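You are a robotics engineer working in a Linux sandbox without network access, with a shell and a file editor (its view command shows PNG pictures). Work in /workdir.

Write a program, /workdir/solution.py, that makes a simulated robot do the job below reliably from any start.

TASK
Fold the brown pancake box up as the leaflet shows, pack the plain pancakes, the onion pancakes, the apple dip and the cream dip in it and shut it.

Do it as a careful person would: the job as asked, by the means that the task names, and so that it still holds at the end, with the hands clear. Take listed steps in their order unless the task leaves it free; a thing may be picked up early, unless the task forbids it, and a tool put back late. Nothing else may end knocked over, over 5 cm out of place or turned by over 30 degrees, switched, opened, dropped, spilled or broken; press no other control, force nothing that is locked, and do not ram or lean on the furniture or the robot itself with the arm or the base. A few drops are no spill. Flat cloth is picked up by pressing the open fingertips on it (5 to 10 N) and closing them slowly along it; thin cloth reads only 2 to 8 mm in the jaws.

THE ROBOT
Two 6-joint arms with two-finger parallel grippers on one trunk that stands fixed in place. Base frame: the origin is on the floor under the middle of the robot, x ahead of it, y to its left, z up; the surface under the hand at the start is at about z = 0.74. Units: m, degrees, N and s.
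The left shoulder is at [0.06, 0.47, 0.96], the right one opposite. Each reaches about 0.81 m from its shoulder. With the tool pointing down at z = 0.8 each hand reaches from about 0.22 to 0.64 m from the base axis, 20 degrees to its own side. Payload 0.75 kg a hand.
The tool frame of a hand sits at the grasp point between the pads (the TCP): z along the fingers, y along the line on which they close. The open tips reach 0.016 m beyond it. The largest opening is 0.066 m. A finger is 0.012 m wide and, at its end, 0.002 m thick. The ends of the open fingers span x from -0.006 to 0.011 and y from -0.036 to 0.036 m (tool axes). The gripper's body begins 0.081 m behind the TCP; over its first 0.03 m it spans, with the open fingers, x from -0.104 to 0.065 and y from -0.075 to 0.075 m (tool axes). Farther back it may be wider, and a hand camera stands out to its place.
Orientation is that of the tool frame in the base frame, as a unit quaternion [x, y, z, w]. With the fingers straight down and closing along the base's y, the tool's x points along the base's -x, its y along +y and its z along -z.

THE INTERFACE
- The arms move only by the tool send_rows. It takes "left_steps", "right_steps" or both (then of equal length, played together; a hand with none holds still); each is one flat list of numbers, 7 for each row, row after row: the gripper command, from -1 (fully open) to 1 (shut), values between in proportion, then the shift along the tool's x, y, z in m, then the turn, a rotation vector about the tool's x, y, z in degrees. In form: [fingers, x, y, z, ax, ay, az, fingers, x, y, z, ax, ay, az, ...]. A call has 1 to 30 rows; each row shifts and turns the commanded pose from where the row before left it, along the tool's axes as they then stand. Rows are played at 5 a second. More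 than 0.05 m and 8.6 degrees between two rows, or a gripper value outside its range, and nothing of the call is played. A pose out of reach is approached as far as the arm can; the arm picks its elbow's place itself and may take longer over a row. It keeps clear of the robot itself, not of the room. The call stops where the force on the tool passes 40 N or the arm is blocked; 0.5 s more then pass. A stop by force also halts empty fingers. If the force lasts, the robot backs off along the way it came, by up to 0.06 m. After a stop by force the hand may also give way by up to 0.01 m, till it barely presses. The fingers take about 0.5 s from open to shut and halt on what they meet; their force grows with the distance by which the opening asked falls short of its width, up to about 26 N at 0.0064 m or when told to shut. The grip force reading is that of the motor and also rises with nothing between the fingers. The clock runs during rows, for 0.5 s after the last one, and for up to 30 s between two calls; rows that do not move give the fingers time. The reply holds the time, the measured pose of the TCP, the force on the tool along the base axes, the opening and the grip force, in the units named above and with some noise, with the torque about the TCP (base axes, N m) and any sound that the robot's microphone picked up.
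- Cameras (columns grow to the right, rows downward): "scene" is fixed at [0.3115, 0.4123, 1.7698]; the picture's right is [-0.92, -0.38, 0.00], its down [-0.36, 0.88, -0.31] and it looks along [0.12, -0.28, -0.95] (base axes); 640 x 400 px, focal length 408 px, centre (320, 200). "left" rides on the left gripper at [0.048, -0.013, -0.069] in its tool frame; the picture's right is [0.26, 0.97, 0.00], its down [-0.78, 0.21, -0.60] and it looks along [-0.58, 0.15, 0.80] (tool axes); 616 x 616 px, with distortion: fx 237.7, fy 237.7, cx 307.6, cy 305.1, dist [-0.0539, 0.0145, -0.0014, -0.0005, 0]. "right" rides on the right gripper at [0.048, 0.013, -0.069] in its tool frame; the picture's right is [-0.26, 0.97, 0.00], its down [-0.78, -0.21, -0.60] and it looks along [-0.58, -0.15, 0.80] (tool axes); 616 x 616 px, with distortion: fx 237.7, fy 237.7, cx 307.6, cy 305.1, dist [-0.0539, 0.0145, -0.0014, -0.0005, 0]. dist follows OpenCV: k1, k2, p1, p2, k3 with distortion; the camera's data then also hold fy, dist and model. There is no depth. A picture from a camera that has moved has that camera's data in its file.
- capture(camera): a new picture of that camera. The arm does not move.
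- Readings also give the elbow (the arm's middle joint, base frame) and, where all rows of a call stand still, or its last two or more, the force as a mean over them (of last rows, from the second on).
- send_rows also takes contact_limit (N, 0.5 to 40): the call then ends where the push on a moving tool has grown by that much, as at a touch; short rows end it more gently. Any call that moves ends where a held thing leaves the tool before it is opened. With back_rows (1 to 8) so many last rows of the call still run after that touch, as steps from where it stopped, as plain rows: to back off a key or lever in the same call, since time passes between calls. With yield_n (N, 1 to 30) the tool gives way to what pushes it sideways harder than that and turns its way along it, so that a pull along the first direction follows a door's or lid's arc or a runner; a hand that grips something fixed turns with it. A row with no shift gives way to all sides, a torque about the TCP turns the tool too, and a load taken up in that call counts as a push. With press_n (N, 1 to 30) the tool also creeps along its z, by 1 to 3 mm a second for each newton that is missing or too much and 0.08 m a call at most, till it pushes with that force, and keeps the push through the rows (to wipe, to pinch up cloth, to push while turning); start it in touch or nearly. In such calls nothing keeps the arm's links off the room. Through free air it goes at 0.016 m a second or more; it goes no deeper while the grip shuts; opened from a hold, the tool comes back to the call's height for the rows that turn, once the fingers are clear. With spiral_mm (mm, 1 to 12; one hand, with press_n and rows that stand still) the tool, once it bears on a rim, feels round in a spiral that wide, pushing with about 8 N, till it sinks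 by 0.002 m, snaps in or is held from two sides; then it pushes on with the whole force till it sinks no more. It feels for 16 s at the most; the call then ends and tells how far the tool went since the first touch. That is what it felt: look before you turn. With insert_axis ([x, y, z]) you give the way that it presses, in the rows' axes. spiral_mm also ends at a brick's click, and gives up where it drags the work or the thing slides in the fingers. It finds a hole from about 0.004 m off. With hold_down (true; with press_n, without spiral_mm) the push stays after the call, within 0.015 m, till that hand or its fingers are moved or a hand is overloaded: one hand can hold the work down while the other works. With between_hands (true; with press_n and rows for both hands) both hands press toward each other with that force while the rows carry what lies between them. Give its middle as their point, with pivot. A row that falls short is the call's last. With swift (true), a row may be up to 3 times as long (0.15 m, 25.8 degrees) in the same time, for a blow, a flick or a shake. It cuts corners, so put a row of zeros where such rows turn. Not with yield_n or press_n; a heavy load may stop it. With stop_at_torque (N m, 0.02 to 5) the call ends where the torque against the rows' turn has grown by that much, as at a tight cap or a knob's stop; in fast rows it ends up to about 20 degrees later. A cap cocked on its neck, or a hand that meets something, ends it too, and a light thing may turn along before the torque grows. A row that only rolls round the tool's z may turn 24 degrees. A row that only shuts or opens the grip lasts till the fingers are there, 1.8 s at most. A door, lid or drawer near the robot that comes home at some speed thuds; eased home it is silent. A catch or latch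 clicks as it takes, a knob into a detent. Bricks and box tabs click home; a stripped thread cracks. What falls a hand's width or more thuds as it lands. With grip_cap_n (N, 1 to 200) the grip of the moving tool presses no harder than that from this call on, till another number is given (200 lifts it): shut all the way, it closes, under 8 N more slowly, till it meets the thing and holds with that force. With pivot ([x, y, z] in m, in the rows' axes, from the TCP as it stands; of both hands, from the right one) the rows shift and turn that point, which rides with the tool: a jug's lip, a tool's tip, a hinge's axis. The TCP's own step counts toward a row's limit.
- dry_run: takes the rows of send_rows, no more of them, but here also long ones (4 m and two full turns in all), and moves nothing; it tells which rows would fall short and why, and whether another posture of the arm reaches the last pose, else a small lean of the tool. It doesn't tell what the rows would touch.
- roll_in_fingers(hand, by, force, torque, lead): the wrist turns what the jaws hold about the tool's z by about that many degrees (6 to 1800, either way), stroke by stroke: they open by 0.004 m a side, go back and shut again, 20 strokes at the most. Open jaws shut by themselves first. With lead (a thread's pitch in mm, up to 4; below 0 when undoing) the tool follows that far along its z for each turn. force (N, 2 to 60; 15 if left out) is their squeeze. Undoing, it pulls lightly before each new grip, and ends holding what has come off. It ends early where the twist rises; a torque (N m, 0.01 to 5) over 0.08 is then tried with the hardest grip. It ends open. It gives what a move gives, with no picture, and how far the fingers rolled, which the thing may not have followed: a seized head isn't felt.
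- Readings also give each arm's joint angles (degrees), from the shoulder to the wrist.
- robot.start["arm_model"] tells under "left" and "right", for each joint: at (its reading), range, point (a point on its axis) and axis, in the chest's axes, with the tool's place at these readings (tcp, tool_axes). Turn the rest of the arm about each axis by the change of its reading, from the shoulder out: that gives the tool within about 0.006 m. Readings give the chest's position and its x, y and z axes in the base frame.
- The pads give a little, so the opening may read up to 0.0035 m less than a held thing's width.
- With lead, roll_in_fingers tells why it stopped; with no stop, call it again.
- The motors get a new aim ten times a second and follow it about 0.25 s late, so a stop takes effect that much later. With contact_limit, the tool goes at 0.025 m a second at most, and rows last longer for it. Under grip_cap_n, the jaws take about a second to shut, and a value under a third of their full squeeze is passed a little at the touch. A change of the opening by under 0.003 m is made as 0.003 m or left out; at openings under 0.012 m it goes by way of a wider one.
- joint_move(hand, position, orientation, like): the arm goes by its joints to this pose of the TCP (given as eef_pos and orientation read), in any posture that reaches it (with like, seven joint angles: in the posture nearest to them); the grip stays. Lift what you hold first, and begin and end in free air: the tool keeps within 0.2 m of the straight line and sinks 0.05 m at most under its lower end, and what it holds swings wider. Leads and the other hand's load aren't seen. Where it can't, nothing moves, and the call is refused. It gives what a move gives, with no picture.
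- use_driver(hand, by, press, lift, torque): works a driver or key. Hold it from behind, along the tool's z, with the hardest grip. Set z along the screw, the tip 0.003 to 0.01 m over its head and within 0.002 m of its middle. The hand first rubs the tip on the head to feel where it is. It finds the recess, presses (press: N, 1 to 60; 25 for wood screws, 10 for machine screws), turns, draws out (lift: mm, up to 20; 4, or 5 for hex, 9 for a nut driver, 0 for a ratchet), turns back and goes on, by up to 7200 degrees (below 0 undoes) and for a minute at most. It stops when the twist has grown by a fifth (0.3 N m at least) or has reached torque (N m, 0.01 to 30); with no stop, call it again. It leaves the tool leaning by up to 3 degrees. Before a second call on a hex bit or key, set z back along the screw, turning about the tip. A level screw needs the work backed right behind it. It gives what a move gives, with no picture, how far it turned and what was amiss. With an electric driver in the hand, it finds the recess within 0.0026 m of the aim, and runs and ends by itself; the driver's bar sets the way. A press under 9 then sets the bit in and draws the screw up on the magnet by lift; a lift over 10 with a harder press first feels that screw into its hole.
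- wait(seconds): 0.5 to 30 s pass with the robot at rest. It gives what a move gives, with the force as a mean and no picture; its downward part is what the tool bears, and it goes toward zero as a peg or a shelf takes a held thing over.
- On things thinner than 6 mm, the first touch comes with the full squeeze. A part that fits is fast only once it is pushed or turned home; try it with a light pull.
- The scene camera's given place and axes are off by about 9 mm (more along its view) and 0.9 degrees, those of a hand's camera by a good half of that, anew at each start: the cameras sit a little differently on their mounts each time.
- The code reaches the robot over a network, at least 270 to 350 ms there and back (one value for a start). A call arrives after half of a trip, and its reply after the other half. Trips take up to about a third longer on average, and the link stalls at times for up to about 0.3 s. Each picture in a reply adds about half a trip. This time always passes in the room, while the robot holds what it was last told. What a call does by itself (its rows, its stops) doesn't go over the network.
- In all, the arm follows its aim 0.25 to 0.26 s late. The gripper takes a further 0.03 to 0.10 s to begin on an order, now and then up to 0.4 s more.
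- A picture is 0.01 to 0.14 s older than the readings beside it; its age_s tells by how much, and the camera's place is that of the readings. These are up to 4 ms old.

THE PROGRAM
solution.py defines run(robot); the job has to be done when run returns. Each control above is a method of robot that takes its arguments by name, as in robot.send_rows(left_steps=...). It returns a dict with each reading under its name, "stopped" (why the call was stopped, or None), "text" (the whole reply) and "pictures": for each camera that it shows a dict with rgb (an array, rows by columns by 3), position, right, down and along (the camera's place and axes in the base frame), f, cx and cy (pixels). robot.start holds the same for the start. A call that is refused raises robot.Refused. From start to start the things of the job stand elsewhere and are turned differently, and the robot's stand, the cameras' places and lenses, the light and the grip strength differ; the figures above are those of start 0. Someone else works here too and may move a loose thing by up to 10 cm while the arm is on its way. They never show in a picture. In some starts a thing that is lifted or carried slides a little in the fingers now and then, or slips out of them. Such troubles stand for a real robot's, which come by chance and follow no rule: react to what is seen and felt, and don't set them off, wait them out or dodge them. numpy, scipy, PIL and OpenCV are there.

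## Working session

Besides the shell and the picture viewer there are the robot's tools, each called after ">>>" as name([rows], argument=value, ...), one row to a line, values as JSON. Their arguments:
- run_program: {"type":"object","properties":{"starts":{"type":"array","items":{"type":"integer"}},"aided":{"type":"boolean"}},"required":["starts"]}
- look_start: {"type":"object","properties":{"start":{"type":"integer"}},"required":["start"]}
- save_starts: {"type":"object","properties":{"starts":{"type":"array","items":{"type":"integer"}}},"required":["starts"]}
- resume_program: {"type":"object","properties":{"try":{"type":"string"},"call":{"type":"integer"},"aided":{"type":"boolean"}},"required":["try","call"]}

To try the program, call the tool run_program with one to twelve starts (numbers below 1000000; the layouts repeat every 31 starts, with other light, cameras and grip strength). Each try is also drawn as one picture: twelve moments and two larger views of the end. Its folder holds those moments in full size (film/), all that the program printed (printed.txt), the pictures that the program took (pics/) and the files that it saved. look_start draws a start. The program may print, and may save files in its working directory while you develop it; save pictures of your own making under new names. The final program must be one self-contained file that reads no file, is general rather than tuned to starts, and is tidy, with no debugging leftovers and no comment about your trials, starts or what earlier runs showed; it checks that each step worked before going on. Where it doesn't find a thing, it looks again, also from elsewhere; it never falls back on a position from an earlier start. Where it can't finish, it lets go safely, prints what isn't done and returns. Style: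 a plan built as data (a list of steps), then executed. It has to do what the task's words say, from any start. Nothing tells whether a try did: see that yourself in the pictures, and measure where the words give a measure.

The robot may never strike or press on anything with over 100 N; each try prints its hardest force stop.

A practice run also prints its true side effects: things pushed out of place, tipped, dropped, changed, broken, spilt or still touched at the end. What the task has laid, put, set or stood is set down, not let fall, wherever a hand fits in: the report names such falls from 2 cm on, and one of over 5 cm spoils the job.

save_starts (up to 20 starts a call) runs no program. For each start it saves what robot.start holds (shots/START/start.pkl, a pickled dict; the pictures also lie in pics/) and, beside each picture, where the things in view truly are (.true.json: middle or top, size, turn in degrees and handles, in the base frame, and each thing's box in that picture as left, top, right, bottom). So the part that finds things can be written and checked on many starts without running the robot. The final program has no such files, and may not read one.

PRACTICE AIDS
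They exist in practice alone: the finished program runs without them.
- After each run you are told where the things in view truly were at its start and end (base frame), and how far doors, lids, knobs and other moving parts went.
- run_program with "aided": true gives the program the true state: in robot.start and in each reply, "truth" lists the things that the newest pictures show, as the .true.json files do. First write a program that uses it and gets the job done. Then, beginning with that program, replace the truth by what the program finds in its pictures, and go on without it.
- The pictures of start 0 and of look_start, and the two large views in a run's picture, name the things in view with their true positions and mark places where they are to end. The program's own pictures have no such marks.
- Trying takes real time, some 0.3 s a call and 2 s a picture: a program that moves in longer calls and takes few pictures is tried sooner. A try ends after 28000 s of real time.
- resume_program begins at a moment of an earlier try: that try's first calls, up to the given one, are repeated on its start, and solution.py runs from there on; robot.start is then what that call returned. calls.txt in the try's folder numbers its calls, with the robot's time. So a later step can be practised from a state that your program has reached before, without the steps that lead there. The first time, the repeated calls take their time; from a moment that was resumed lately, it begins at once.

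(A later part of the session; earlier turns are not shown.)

View /tmp/a.png

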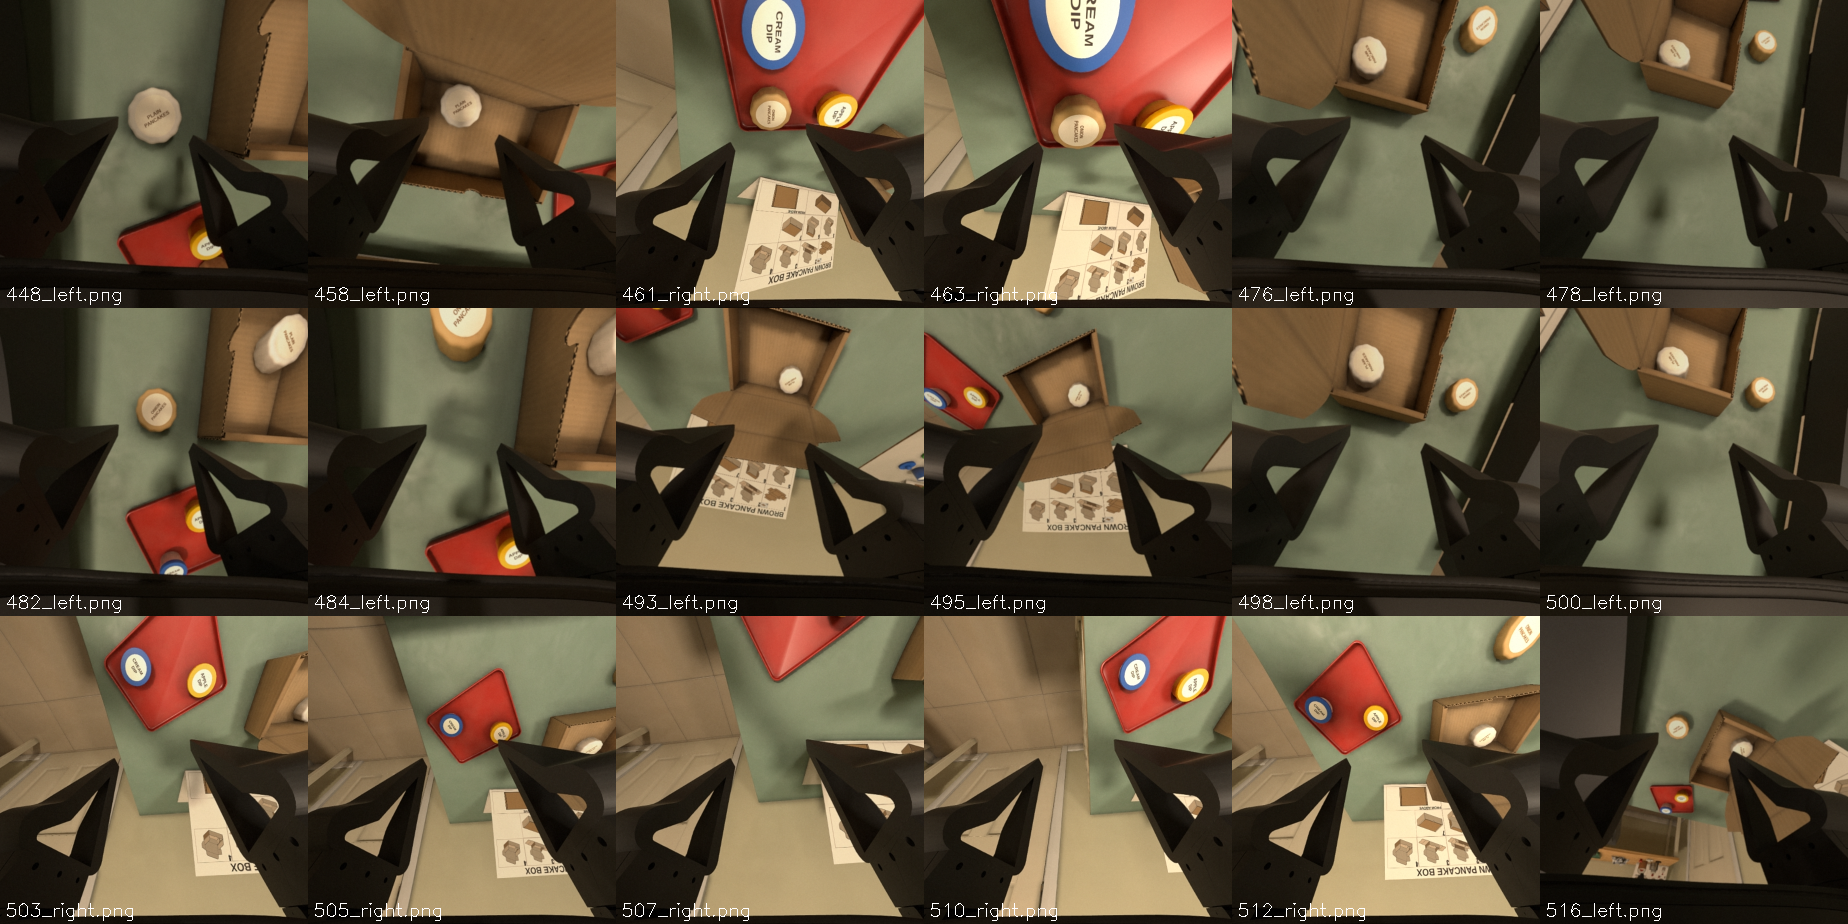

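>>> run_program(starts=[54,55])

```text
start 54: the program ran to its end; ended at 1835 s after 714 calls; force stops 0; side effects: none; picture: runs/090_start54/film.png
truly, at the start (base frame, m): brown pancake box middle [0.402, 0.147, 0.741], turned -58.0 degrees; plain pancakes middle [0.458, -0.313, 0.757], turned 128.0 degrees; brown pancake box inside top [0.406, 0.149, 0.743], turned -58.0 degrees; onion pancakes middle [0.484, -0.19, 0.757], turned 128.0 degrees; apple dip middle [0.408, -0.249, 0.757], turned 128.0 degrees; cream dip middle [0.534, -0.254, 0.757], turned 128.0 degrees; brown pancake box front wall middle [0.317, 0.094, 0.741], turned to 0.0 degrees (shut 90.0, open 0.0); brown pancake box right front ear middle [0.387, -0.017, 0.741], turned to -0.0 degrees (shut 90.0, open 0.0); brown pancake box left front ear middle [0.249, 0.206, 0.741], turned to -0.0 degrees (shut 90.0, open 0.0); brown pancake box right outer wall middle [0.473, 0.032, 0.741], turned to 0.0 degrees (shut 90.0, open 0.0); brown pancake box left outer wall middle [0.331, 0.261, 0.741], turned to 0.0 degrees (shut 90.0, open 0.0); brown pancake box right wall top middle [0.492, 0.002, 0.741], turned to 0.0 degrees (shut 90.0, open 0.0); brown pancake box back wall middle [0.488, 0.199, 0.741], turned to -0.0 degrees (shut 90.0, open 0.0); brown pancake box left wall top middle [0.313, 0.291, 0.741], turned to 0.0 degrees (shut 90.0, open 0.0); brown pancake box right inner wall middle [0.51, -0.027, 0.741], turned to 0.0 degrees (shut 90.0, open 0.0); small red tray middle [0.471, -0.251, 0.746], turned 128.0 degrees
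truly, at the end (base frame, m): brown pancake box middle [0.434, 0.212, 0.742], turned -86.0 degrees; plain pancakes middle [0.467, 0.249, 0.756], turned 68.0 degrees; brown pancake box inside top [0.438, 0.212, 0.743], turned -86.0 degrees; onion pancakes middle [0.474, 0.179, 0.756], turned 89.0 degrees; apple dip middle [0.405, 0.242, 0.757], turned 83.0 degrees; cream dip middle [0.413, 0.172, 0.757], turned 91.0 degrees; small red tray middle [0.471, -0.251, 0.746], turned 128.0 degrees; brown pancake box left lid wing middle [0.476, 0.308, 0.875], turned to 88.1 degrees (shut 90.0, open 0.0); brown pancake box left wall top middle [0.427, 0.312, 0.804], turned to 94.9 degrees (shut 90.0, open 0.0); brown pancake box left outer wall middle [0.426, 0.315, 0.773], turned to 89.6 degrees (shut 90.0, open 0.0); brown pancake box left inner wall middle [0.427, 0.308, 0.773], turned to 85.2 degrees (shut 90.0, open 0.0); brown pancake box tuck flap middle [0.484, 0.215, 0.952], turned to 64.9 degrees (shut 90.0, open 0.0); brown pancake box right lid wing middle [0.506, 0.103, 0.874], turned to 21.3 degrees (shut 90.0, open 0.0); brown pancake box lid middle [0.506, 0.217, 0.872], turned to -1.4 degrees (shut 90.0, open 0.0); brown pancake box front wall middle [0.365, 0.206, 0.773], turned to 89.6 degrees (shut 90.0, open 0.0); brown pancake box right wall top middle [0.442, 0.112, 0.804], turned to 93.4 degrees (shut 90.0, open 0.0)
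truly, parts that move: brown pancake box front wall turns from 90 (shut) to 0 (open) degrees: 0 at the start, 0 to 151.7 on the way, 89.6 at the end; brown pancake box right front ear turns from 90 (shut) to 0 (open) degrees: -0 at the start, -38.2 to 172 on the way, 89.6 at the end; brown pancake box left front ear turns from 90 (shut) to 0 (open) degrees: -0 at the start, -38.2 to 155.9 on the way, 89.6 at the end; brown pancake box right outer wall turns from 90 (shut) to 0 (open) degrees: 0 at the start, -2.8 to 90.4 on the way, 89.6 at the end; brown pancake box left outer wall turns from 90 (shut) to 0 (open) degrees: 0 at the start, -2.2 to 90.5 on the way, 89.6 at the end; brown pancake box right wall top turns from 90 (shut) to 0 (open) degrees: 0 at the start, -0.5 to 95 on the way, 93.4 at the end; brown pancake box back wall turns from 90 (shut) to 0 (open) degrees: -0 at the start, -0.2 to 149.5 on the way, 89.4 at the end; brown pancake box left wall top turns from 90 (shut) to 0 (open) degrees: 0 at the start, -0.3 to 97.7 on the way, 94.9 at the end
Could not pack the plain pancakes: the plain pancakes has been moved.
Could not bend the lid's right wing: the right wing stands at 17 degrees.
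Could not bend the lid's right wing: the right wing stands at 19 degrees.
Could not bend the lid's right wing: the right wing stands at 19 degrees.
Could not bend the lid's right wing: the right wing stands at 18 degrees.
Stopped, since 4 tries to bend the lid's right wing have failed. Not done: bend the lid's right wing; lower the lid; tuck the lid in; press the lid home; take the hands away.

start 55: the program ran to its end; ended at 1665 s after 652 calls; force stops 0; side effects: none; picture: runs/090_start55/film.png
truly, at the start (base frame, m): brown pancake box middle [0.305, 0.184, 0.741], turned -73.0 degrees; plain pancakes middle [0.514, -0.215, 0.757], turned 180.0 degrees; brown pancake box inside top [0.308, 0.185, 0.743], turned -73.0 degrees; onion pancakes middle [0.433, -0.119, 0.757], turned 180.0 degrees; apple dip middle [0.432, -0.215, 0.757], turned 180.0 degrees; cream dip middle [0.515, -0.119, 0.757], turned 180.0 degrees; brown pancake box back wall middle [0.401, 0.212, 0.741], turned to -0.0 degrees (shut 90.0, open 0.0); brown pancake box right back ear middle [0.437, 0.086, 0.741], turned to 0.0 degrees (shut 90.0, open 0.0); brown pancake box right outer wall middle [0.343, 0.054, 0.741], turned to 0.0 degrees (shut 90.0, open 0.0); brown pancake box lid middle [0.496, 0.241, 0.741], turned to 0.0 degrees (shut 90.0, open 0.0); brown pancake box right lid wing middle [0.531, 0.13, 0.741], turned to 0.0 degrees (shut 90.0, open 0.0); brown pancake box right wall top middle [0.353, 0.021, 0.741], turned to 0.0 degrees (shut 90.0, open 0.0); small red tray middle [0.474, -0.167, 0.746], turned 180.0 degrees; brown pancake box left back ear middle [0.362, 0.337, 0.741], turned to 0.0 degrees (shut 90.0, open 0.0); brown pancake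 box front wall middle [0.209, 0.155, 0.741], turned to 0.0 degrees (shut 90.0, open 0.0); brown pancake box left outer wall middle [0.266, 0.313, 0.741], turned to 0.0 degrees (shut 90.0, open 0.0)
truly, at the end (base frame, m): brown pancake box middle [0.419, 0.193, 0.741], turned -88.0 degrees; small red tray middle [0.474, -0.167, 0.746], turned 180.0 degrees; brown pancake box left wall top middle [0.416, 0.294, 0.804], turned to 94.7 degrees (shut 90.0, open 0.0); brown pancake box left outer wall middle [0.416, 0.297, 0.773], turned to 89.6 degrees (shut 90.0, open 0.0); brown pancake box left lid wing middle [0.415, 0.286, 0.778], turned to 89.0 degrees (shut 90.0, open 0.0); brown pancake box left inner wall middle [0.416, 0.29, 0.773], turned to 84.6 degrees (shut 90.0, open 0.0); brown pancake box lid middle [0.42, 0.193, 0.802], turned to 90.9 degrees (shut 90.0, open 0.0); brown pancake box front wall middle [0.35, 0.191, 0.773], turned to 89.3 degrees (shut 90.0, open 0.0); brown pancake box right wall top middle [0.423, 0.093, 0.804], turned to 93.9 degrees (shut 90.0, open 0.0); brown pancake box right outer wall middle [0.423, 0.09, 0.773], turned to 89.6 degrees (shut 90.0, open 0.0); brown pancake box right inner wall middle [0.423, 0.097, 0.773], turned to 85.4 degrees (shut 90.0, open 0.0); brown pancake box right lid wing middle [0.422, 0.103, 0.779], turned to 93.5 degrees (shut 90.0, open 0.0); brown pancake box back wall middle [0.488, 0.196, 0.773], turned to 91.1 degrees (shut 90.0, open 0.0)
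truly, parts that move: brown pancake box back wall turns from 90 (shut) to 0 (open) degrees: -0 at the start, -0.1 to 153.4 on the way, 91.1 at the end; brown pancake box right back ear turns from 90 (shut) to 0 (open) degrees: 0 at the start, -30.5 to 158.2 on the way, 89.6 at the end; brown pancake box right outer wall turns from 90 (shut) to 0 (open) degrees: 0 at the start, -3.2 to 90.4 on the way, 89.6 at the end; brown pancake box lid turns from 90 (shut) to 0 (open) degrees: 0 at the start, -9.8 to 90.9 on the way, 90.9 at the end; brown pancake box right lid wing turns from 90 (shut) to 0 (open) degrees: 0 at the start, 0 to 172 on the way, 93.5 at the end; brown pancake box right wall top turns from 90 (shut) to 0 (open) degrees: 0 at the start, -0.3 to 97.5 on the way, 93.9 at the end; brown pancake box left back ear turns from 90 (shut) to 0 (open) degrees: 0 at the start, -46.1 to 152.2 on the way, 89.6 at the end; brown pancake box front wall turns from 90 (shut) to 0 (open) degrees: 0 at the start, 0 to 149.6 on the way, 89.3 at the end
Could not pack the apple dip: the right arm was held up: stopped in row 5 (right hand): the held thing left the tool; the commanded pose is now the measured one.
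The box is folded, packed and shut.
```

>>> save_starts(starts=[54,55])

```text
shots/54: start.pkl, pics/000_scene.true.json, pics/000_right.true.json, pics/000_left.true.json
shots/55: start.pkl, pics/000_scene.true.json, pics/000_right.true.json, pics/000_left.true.json
```

View /workdir/runs/090_start54/film.png

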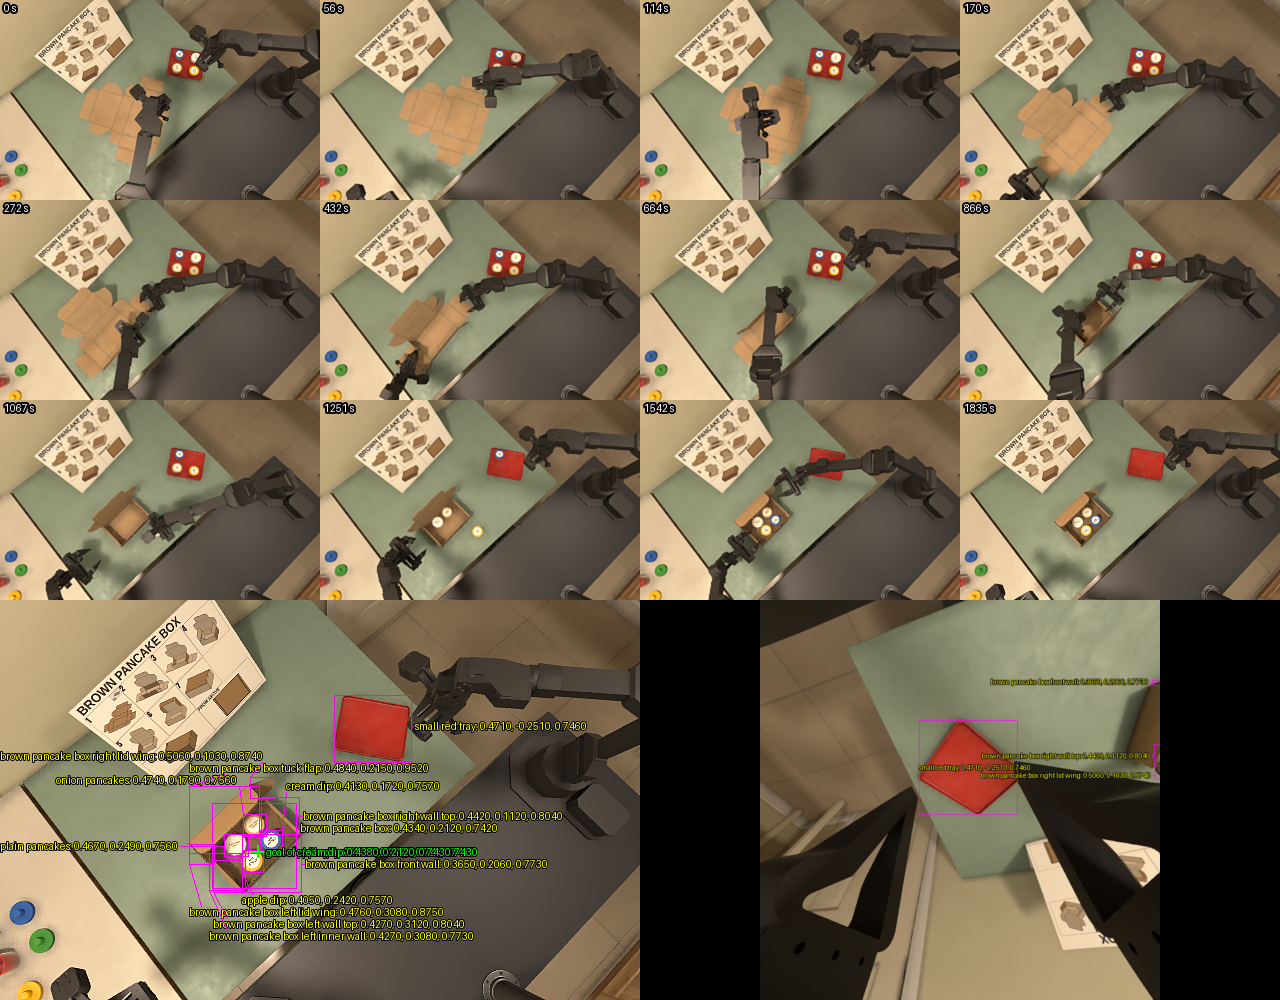

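```bash
cd /workdir; for r in 071_start52 072_start22 073_start25 074_start26 074_start27; do echo $r; grep -A16 "right wing #" runs/$r/printed.txt | grep -v "^  fit" | cut -c1-110 | head -12; done; grep -h "twist\|calib" runs/07[1-4]*/printed.txt | cut -c1-200
```

```text
071_start52
== 34 bend the lid's right wing #541 t=1443 
#547 hold l(85,-16,61) e(-0.6,-0.3,-1.9) F(-4,-2,26) op60.0 | 
#549 behind r(-131,89,114) e(-0.9,-1.6,-1.5) F(-10,-12,6) op50.0 | 
#550 swung 15 r(-130,45,112) e(4.4,-9.3,-3.1) F(7,16,-8) op50.3 | 
#551 swung 30 r(-124,35,111) e(5.9,-10.0,-3.9) F(8,16,-9) op50.3 | 
#552 swung 50 r(-115,26,111) e(6.4,-9.5,-3.8) F(7,14,-11) op50.3 | 
#553 swung 90 r(-83,14,119) e(10.5,-15.2,0.5) F(-14,-11,4) op50.0 | 
#554 swung 130 r(-68,41,120) e(-1.5,-1.5,-0.4) F(-14,-12,5) op50.0 | 
#555 swung 166 r(-59,75,117) e(-7.3,8.6,-0.4) F(-13,-13,7) op49.6 | 
#556 eased r(-103,29,117) e(0.1,-1.0,-0.6) F(13,13,-8) op50.0 | 
#566 looked l(-363,-101,222) e(-0.2,0.1,1.6) F(0,1,4) op65.9 | 
== 35 lower the lid #566 t=1516 
072_start22
== 34 bend the lid's right wing #553 t=1391 
#559 hold l(85,-21,62) e(-1.2,-4.6,-1.5) F(-3,-0,21) op59.8 | 
#561 behind r(-129,90,116) e(1.1,-1.8,0.3) F(-9,-10,5) op49.9 | 
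#562 swung 15 r(-128,49,113) e(5.5,-6.5,-2.5) F(5,15,-9) op50.6 | 
#563 swung 30 r(-124,39,111) e(6.5,-7.6,-4.0) F(8,15,-11) op50.6 | 
#564 swung 50 r(-117,30,111) e(3.6,-6.0,-4.9) F(0,6,-9) op50.6 | 
#565 swung 90 r(-84,16,120) e(10.0,-13.4,1.1) F(-13,-10,4) op49.9 | 
#566 swung 130 r(-66,43,121) e(0.7,0.0,0.5) F(-13,-10,6) op49.7 | 
#567 swung 166 r(-57,74,118) e(-5.9,7.1,-0.0) F(-11,-11,7) op49.5 | 
#568 eased r(-102,32,118) e(0.8,0.6,-0.6) F(12,11,-8) op49.9 | 
#578 looked l(-364,-101,224) e(-0.4,-1.0,3.8) F(-1,-1,4) op65.8 | 
== 35 lower the lid #578 t=1461 
073_start25
== 34' bend the lid's right wing #597 t=1491 
#603 hold l(85,-18,62) e(-0.6,-1.6,-1.5) F(-1,-3,27) op59.8 | 
#605 behind r(-130,89,114) e(0.4,-2.2,-1.3) F(-10,-12,4) op49.9 | 
#606 swung 15 r(-127,46,112) e(7.1,-8.6,-3.1) F(8,15,-8) op50.5 | 
#607 swung 30 r(-122,36,111) e(8.1,-9.3,-4.1) F(7,15,-10) op50.5 | 
#608 swung 50 r(-116,29,110) e(4.7,-6.4,-4.9) F(5,13,-10) op50.5 | 
#609 swung 90 r(-83,14,116) e(11.1,-14.6,-1.7) F(-12,-9,5) op49.9 | 
#610 swung 130 r(-67,42,119) e(-1.0,-0.2,-1.3) F(-14,-10,6) op49.9 | 
#611 swung 166 r(-59,74,117) e(-6.9,7.3,-1.1) F(-14,-13,8) op49.6 | 
#612 eased r(-103,31,118) e(-0.0,1.0,-0.4) F(12,13,-8) op49.9 | 
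#622 looked l(-365,-102,226) e(-1.5,-0.4,6.2) F(-0,1,5) op65.7 | 
== 35' lower the lid #622 t=1562 
074_start26
== 34 bend the lid's right wing #533 t=1371 
#539 hold l(87,-15,63) e(1.0,1.1,0.5) F(-2,-4,26) op59.8 | 
#541 behind r(-130,90,116) e(0.1,-0.6,-0.0) F(-9,-10,5) op50.0 | 
#542 swung 15 r(-128,47,112) e(6.4,-7.7,-3.2) F(6,13,-9) op50.4 | 
#543 swung 30 r(-124,38,111) e(6.2,-7.4,-3.8) F(8,15,-10) op50.4 | 
#544 swung 50 r(-117,31,112) e(3.5,-5.1,-3.5) F(4,11,-10) op50.4 | 
#545 swung 90 r(-85,17,120) e(9.4,-11.9,2.0) F(-10,-7,6) op50.0 | 
#546 swung 130 r(-68,45,122) e(-1.7,3.0,2.1) F(-12,-9,5) op49.7 | 
#547 swung 166 r(-60,77,119) e(-8.2,11.0,1.6) F(-11,-11,8) op49.7 | 
#548 eased r(-103,32,117) e(-0.1,1.3,-0.7) F(11,11,-8) op50.0 | 
#558 looked l(-365,-90,222) e(0.3,2.5,2.4) F(-0,-0,4) op65.9 | 
== 35 lower the lid #558 t=1442 
074_start27
== 34 bend the lid's right wing #566 t=1430 
#572 hold l(87,-17,61) e(1.0,-1.2,-1.8) F(-1,-1,22) op60.1 | 
#574 behind r(-129,88,116) e(0.9,-2.0,0.0) F(-11,-12,5) op49.6 | 
#575 swung 15 r(-128,46,111) e(6.4,-8.8,-3.9) F(8,16,-9) op50.0 | 
#576 swung 30 r(-124,36,110) e(6.2,-9.3,-4.2) F(7,15,-9) op50.0 | 
#577 swung 50 r(-117,29,110) e(3.6,-6.9,-5.1) F(6,13,-11) op50.0 | 
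#578 swung 90 r(-84,16,117) e(9.9,-13.1,-0.6) F(-11,-9,3) op49.6 | 
#579 swung 130 r(-67,43,121) e(-0.2,1.1,0.6) F(-11,-11,6) op49.4 | 
#580 swung 166 r(-60,74,118) e(-8.1,8.5,0.1) F(-11,-10,8) op49.1 | 
#581 eased r(-102,31,116) e(0.3,0.9,-2.1) F(12,11,-9) op49.6 | 
#591 looked l(-363,-101,221) e(-0.5,1.7,1.3) F(0,0,4) op65.9 | 
== 35 lower the lid #591 t=1501 
calib [ 0.08  0.2  -0.17 -1.97  0.56  0.8   0.24 -0.75 -5.39 -5.29  0.57  0.5   0.05  2.23 15.93 -1.57] 1874
calib [ 0.29  0.48 -0.5  -4.62 -0.81 -2.11 -2.36 -8.79 -0.76  5.14 -0.33  0.01 -0.08 16.76 -0.7   0.47] 1349
twist 1.5293795640119043 shift [2.61 3.17 0.  ]
calib [ 0.2  -0.1   0.22 -2.98 -1.54  0.68  0.26  0.43  1.37 -1.23 -0.39  0.2  -0.04 23.37 16.57  0.16] 1484
calib [  0.41   0.27  -0.76  -3.48   1.63   0.53  -5.39  -0.42  -0.32  -5.28  -0.33   0.42   0.02   9.42 -58.19   0.93] 1226
twist 1.072732066494197 shift [17.04  5.04  0.  ]
calib [ -0.2   -0.21  -0.3    3.05   2.05  -0.56  -2.29   3.39  -1.22  -3.78   0.3   -0.1    0.02 -25.74  -6.64   1.06] 1740
calib [ 0.19  0.32 -0.18 -2.76 -2.07 -2.15 -0.22  1.38 -1.95 -1.66  0.1  -0.41 -0.03 20.64  2.92  1.89] 1487
twist 0.11442234540576379 shift [-22.07  -0.98   0.  ]
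calib [-0.02 -0.32 -0.21  3.08  2.03 -0.33 -2.55  3.63 -1.73 -3.18  0.26 -0.18  0.02 -3.55  1.08  0.  ] 1742
calib [ 0.06  0.36 -0.24 -2.78 -2.07 -2.14 -0.37  1.47 -1.85 -1.69  0.11 -0.45 -0.03  3.   -1.88 -0.23] 1459
twist 0.22962311528752366 shift [-23.49  -2.2    0.  ]
calib [ 0.02 -0.29 -0.2   3.09  1.98 -0.34 -1.77  3.35 -1.64 -2.78  0.26 -0.16  0.02  1.76  1.9  -0.05] 1742
calib [-0.03  0.37 -0.28 -2.74 -2.05 -2.16 -0.58  1.29 -2.03 -1.52  0.1  -0.43 -0.03 -0.93  3.43 -0.29] 1450
twist 0.2909101559526377 shift [-23.91  -2.89   0.  ]
calib [-0.   -0.3  -0.19  3.08  2.   -0.37 -1.63  3.41 -1.63 -2.51  0.26 -0.19  0.02  2.04 -2.26 -0.  ] 1764
calib [-0.03  0.28 -0.11 -2.76 -2.12 -2.19  0.23  1.28 -2.04 -0.89  0.11 -0.44 -0.03 -1.04  2.7  -0.26] 1437
twist 0.2613337649551326 shift [-24.12  -1.98   0.  ]
calib [ 0.15  0.3  -0.02 -4.65  0.28 -1.83 -0.03 -1.12  0.34  0.12 -0.09 -0.05  0.05 21.76 29.66 -4.67] 1486
calib [  0.3    0.23  -0.28  -2.27   1.75   0.53  -2.81  -5.42  -3.44  -2.89   0.03  -0.26   0.04  11.16 -44.42   2.89] 1277
twist 1.1101084041248583 shift [19.44  6.87  0.  ]
calib [-0.01  0.21  0.13 -4.67  0.23 -1.75  0.81 -1.72  0.21  0.84 -0.08  0.01  0.05 -2.29 -0.59  0.21] 1512
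calib [ 0.04  0.03 -0.04 -2.29  1.68  0.57 -3.06 -5.48 -3.46 -2.45  0.04 -0.26  0.04  3.44 -1.17  0.39] 1323
twist 1.6134056586353864 shift [22.6   7.12  0.  ]
calib [-0.02  0.22  0.15 -4.64  0.2  -1.64  1.26 -1.95  0.02  0.98 -0.08  0.02  0.05 -2.56 -2.11  0.14] 1487
calib [-0.02 -0.08  0.08 -2.23  1.68  0.48 -3.4  -5.64 -3.57 -2.5   0.08 -0.22  0.04 -1.45 -1.42  0.26] 1315
twist 1.7425988754917796 shift [23.96  6.85  0.  ]
calib [-0.02  0.16  0.17 -4.66  0.24 -1.65  0.56 -1.76 -0.01  0.74 -0.07  0.02  0.05 -2.77 -1.37  0.  ] 1481
calib [-0.02 -0.06  0.03 -2.26  1.71  0.54 -4.17 -5.26 -3.43 -3.07  0.05 -0.26  0.04 -1.28 -1.44  0.21] 1313
twist 1.7853263900324094 shift [24.27  6.99  0.  ]
calib [ 0.09  0.18 -0.39 -1.13 -0.86  0.41 -0.96 -0.57  3.17  3.53  0.39  0.04 -0.05 15.85 -1.43  0.19] 1576
calib [ 0.4  -0.23  0.11 -1.94 -1.2   1.68 -4.26  5.25  1.68 -5.99  0.47  0.52  0.04 24.52 -7.59 -0.27] 1366
twist 0.2710588683203099 shift [1.61 4.01 0.  ]
calib [ 0.06 -0.13 -0.   -1.14 -1.88  0.31 -0.    5.77  0.6  -8.88 -0.09  0.05 -0.04  6.74  4.22  0.  ] 1773
calib [ 0.06  0.59 -0.89  1.19  2.92  2.6  -0.7  -9.01  2.39  7.31  0.28 -0.71  0.01 -4.44 -3.71 -3.55] 1431
twist -0.4540997038847365 shift [16.27 -1.48  0.  ]
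calib [ -0.05   0.25  -0.41   0.63   3.58  -1.42  -0.36  -1.66   1.48   1.73   0.13  -0.4    0.03 -15.54  11.13  -2.01] 1846
calib [ 0.27 -0.42  0.4   0.16 -0.21  2.64 -5.11 -1.98  1.72  5.06  0.5  -0.42  0.04 14.33  1.32 -1.5 ] 1481
twist -0.5013125127289442 shift [-13.27  -1.1    0.  ]
```

```bash
cd /workdir && md5sum solution.py && ls && wc -l src/*.py && cat dev/replay.py
```

```text
e30e708fc459e7c62cb171edfb5885c9  solution.py
__pycache__
dev
ex
fin.py
mk.py
pics
runs
shots
solution.py
src
start0
   96 src/a_base.py
  304 src/b_arm.py
  115 src/c_box.py
  228 src/d_see.py
   48 src/d_tubs.py
  118 src/e_job.py
  362 src/f_fold.py
  176 src/g_pack.py
  159 src/h_lid.py
  116 src/i_plan.py
 1722 total
# replay.py run last_step mark:call... : rebuilds marks.pkl of a final-build run from its pictures
import sys,os
ARGS=sys.argv[1:]
src=open('/workdir/dev/mock.py').read()
head=src[:src.index('from scipy.spatial import cKDTree')].replace('ARGS=sys.argv[1:]','')
exec(head)
from PIL import Image
d=rundir(ARGS[0]); n=int(d.split('start')[1]); files=sorted(f for f in glob.glob(d+'/pics/*.png') if '/000_' not in f)
caps=[int(l.split()[0]) for l in open(d+'/calls.txt') if 'capture' in l]
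class Replay(Mock):
    k=0
    def capture(s,camera):
        f=files[s.k]; s.k+=1; assert camera in f.split('/')[-1],(camera,f)
        p=json.load(open(f[:-3]+'json')); p['rgb']=np.array(Image.open(f).convert('RGB')); s.last=caps[s.k-1]; return dict(stopped=None,pictures={camera:p})
_req=require
def require(c,why,*k):
    if not c and not re.search('slipped|missed|between|click|come down',why): raise Trouble(why)
def say(label,arm=None): pass
M=Replay(pickle.load(open(f'/workdir/shots/{n}/start.pkl','rb'))); M.last=0; J=TOP()(Logged(M,0))
for i in range(int(ARGS[1])+1):
    J.next=i; MARKS[str(i)]=(M.last,plain(J))
    print('==',i,PLAN[i].what,'last capture',M.last,flush=True)
    if i<int(ARGS[1]): perform(J,PLAN[i])
pickle.dump(MARKS,open(d+'/marks.pkl','wb'))
```

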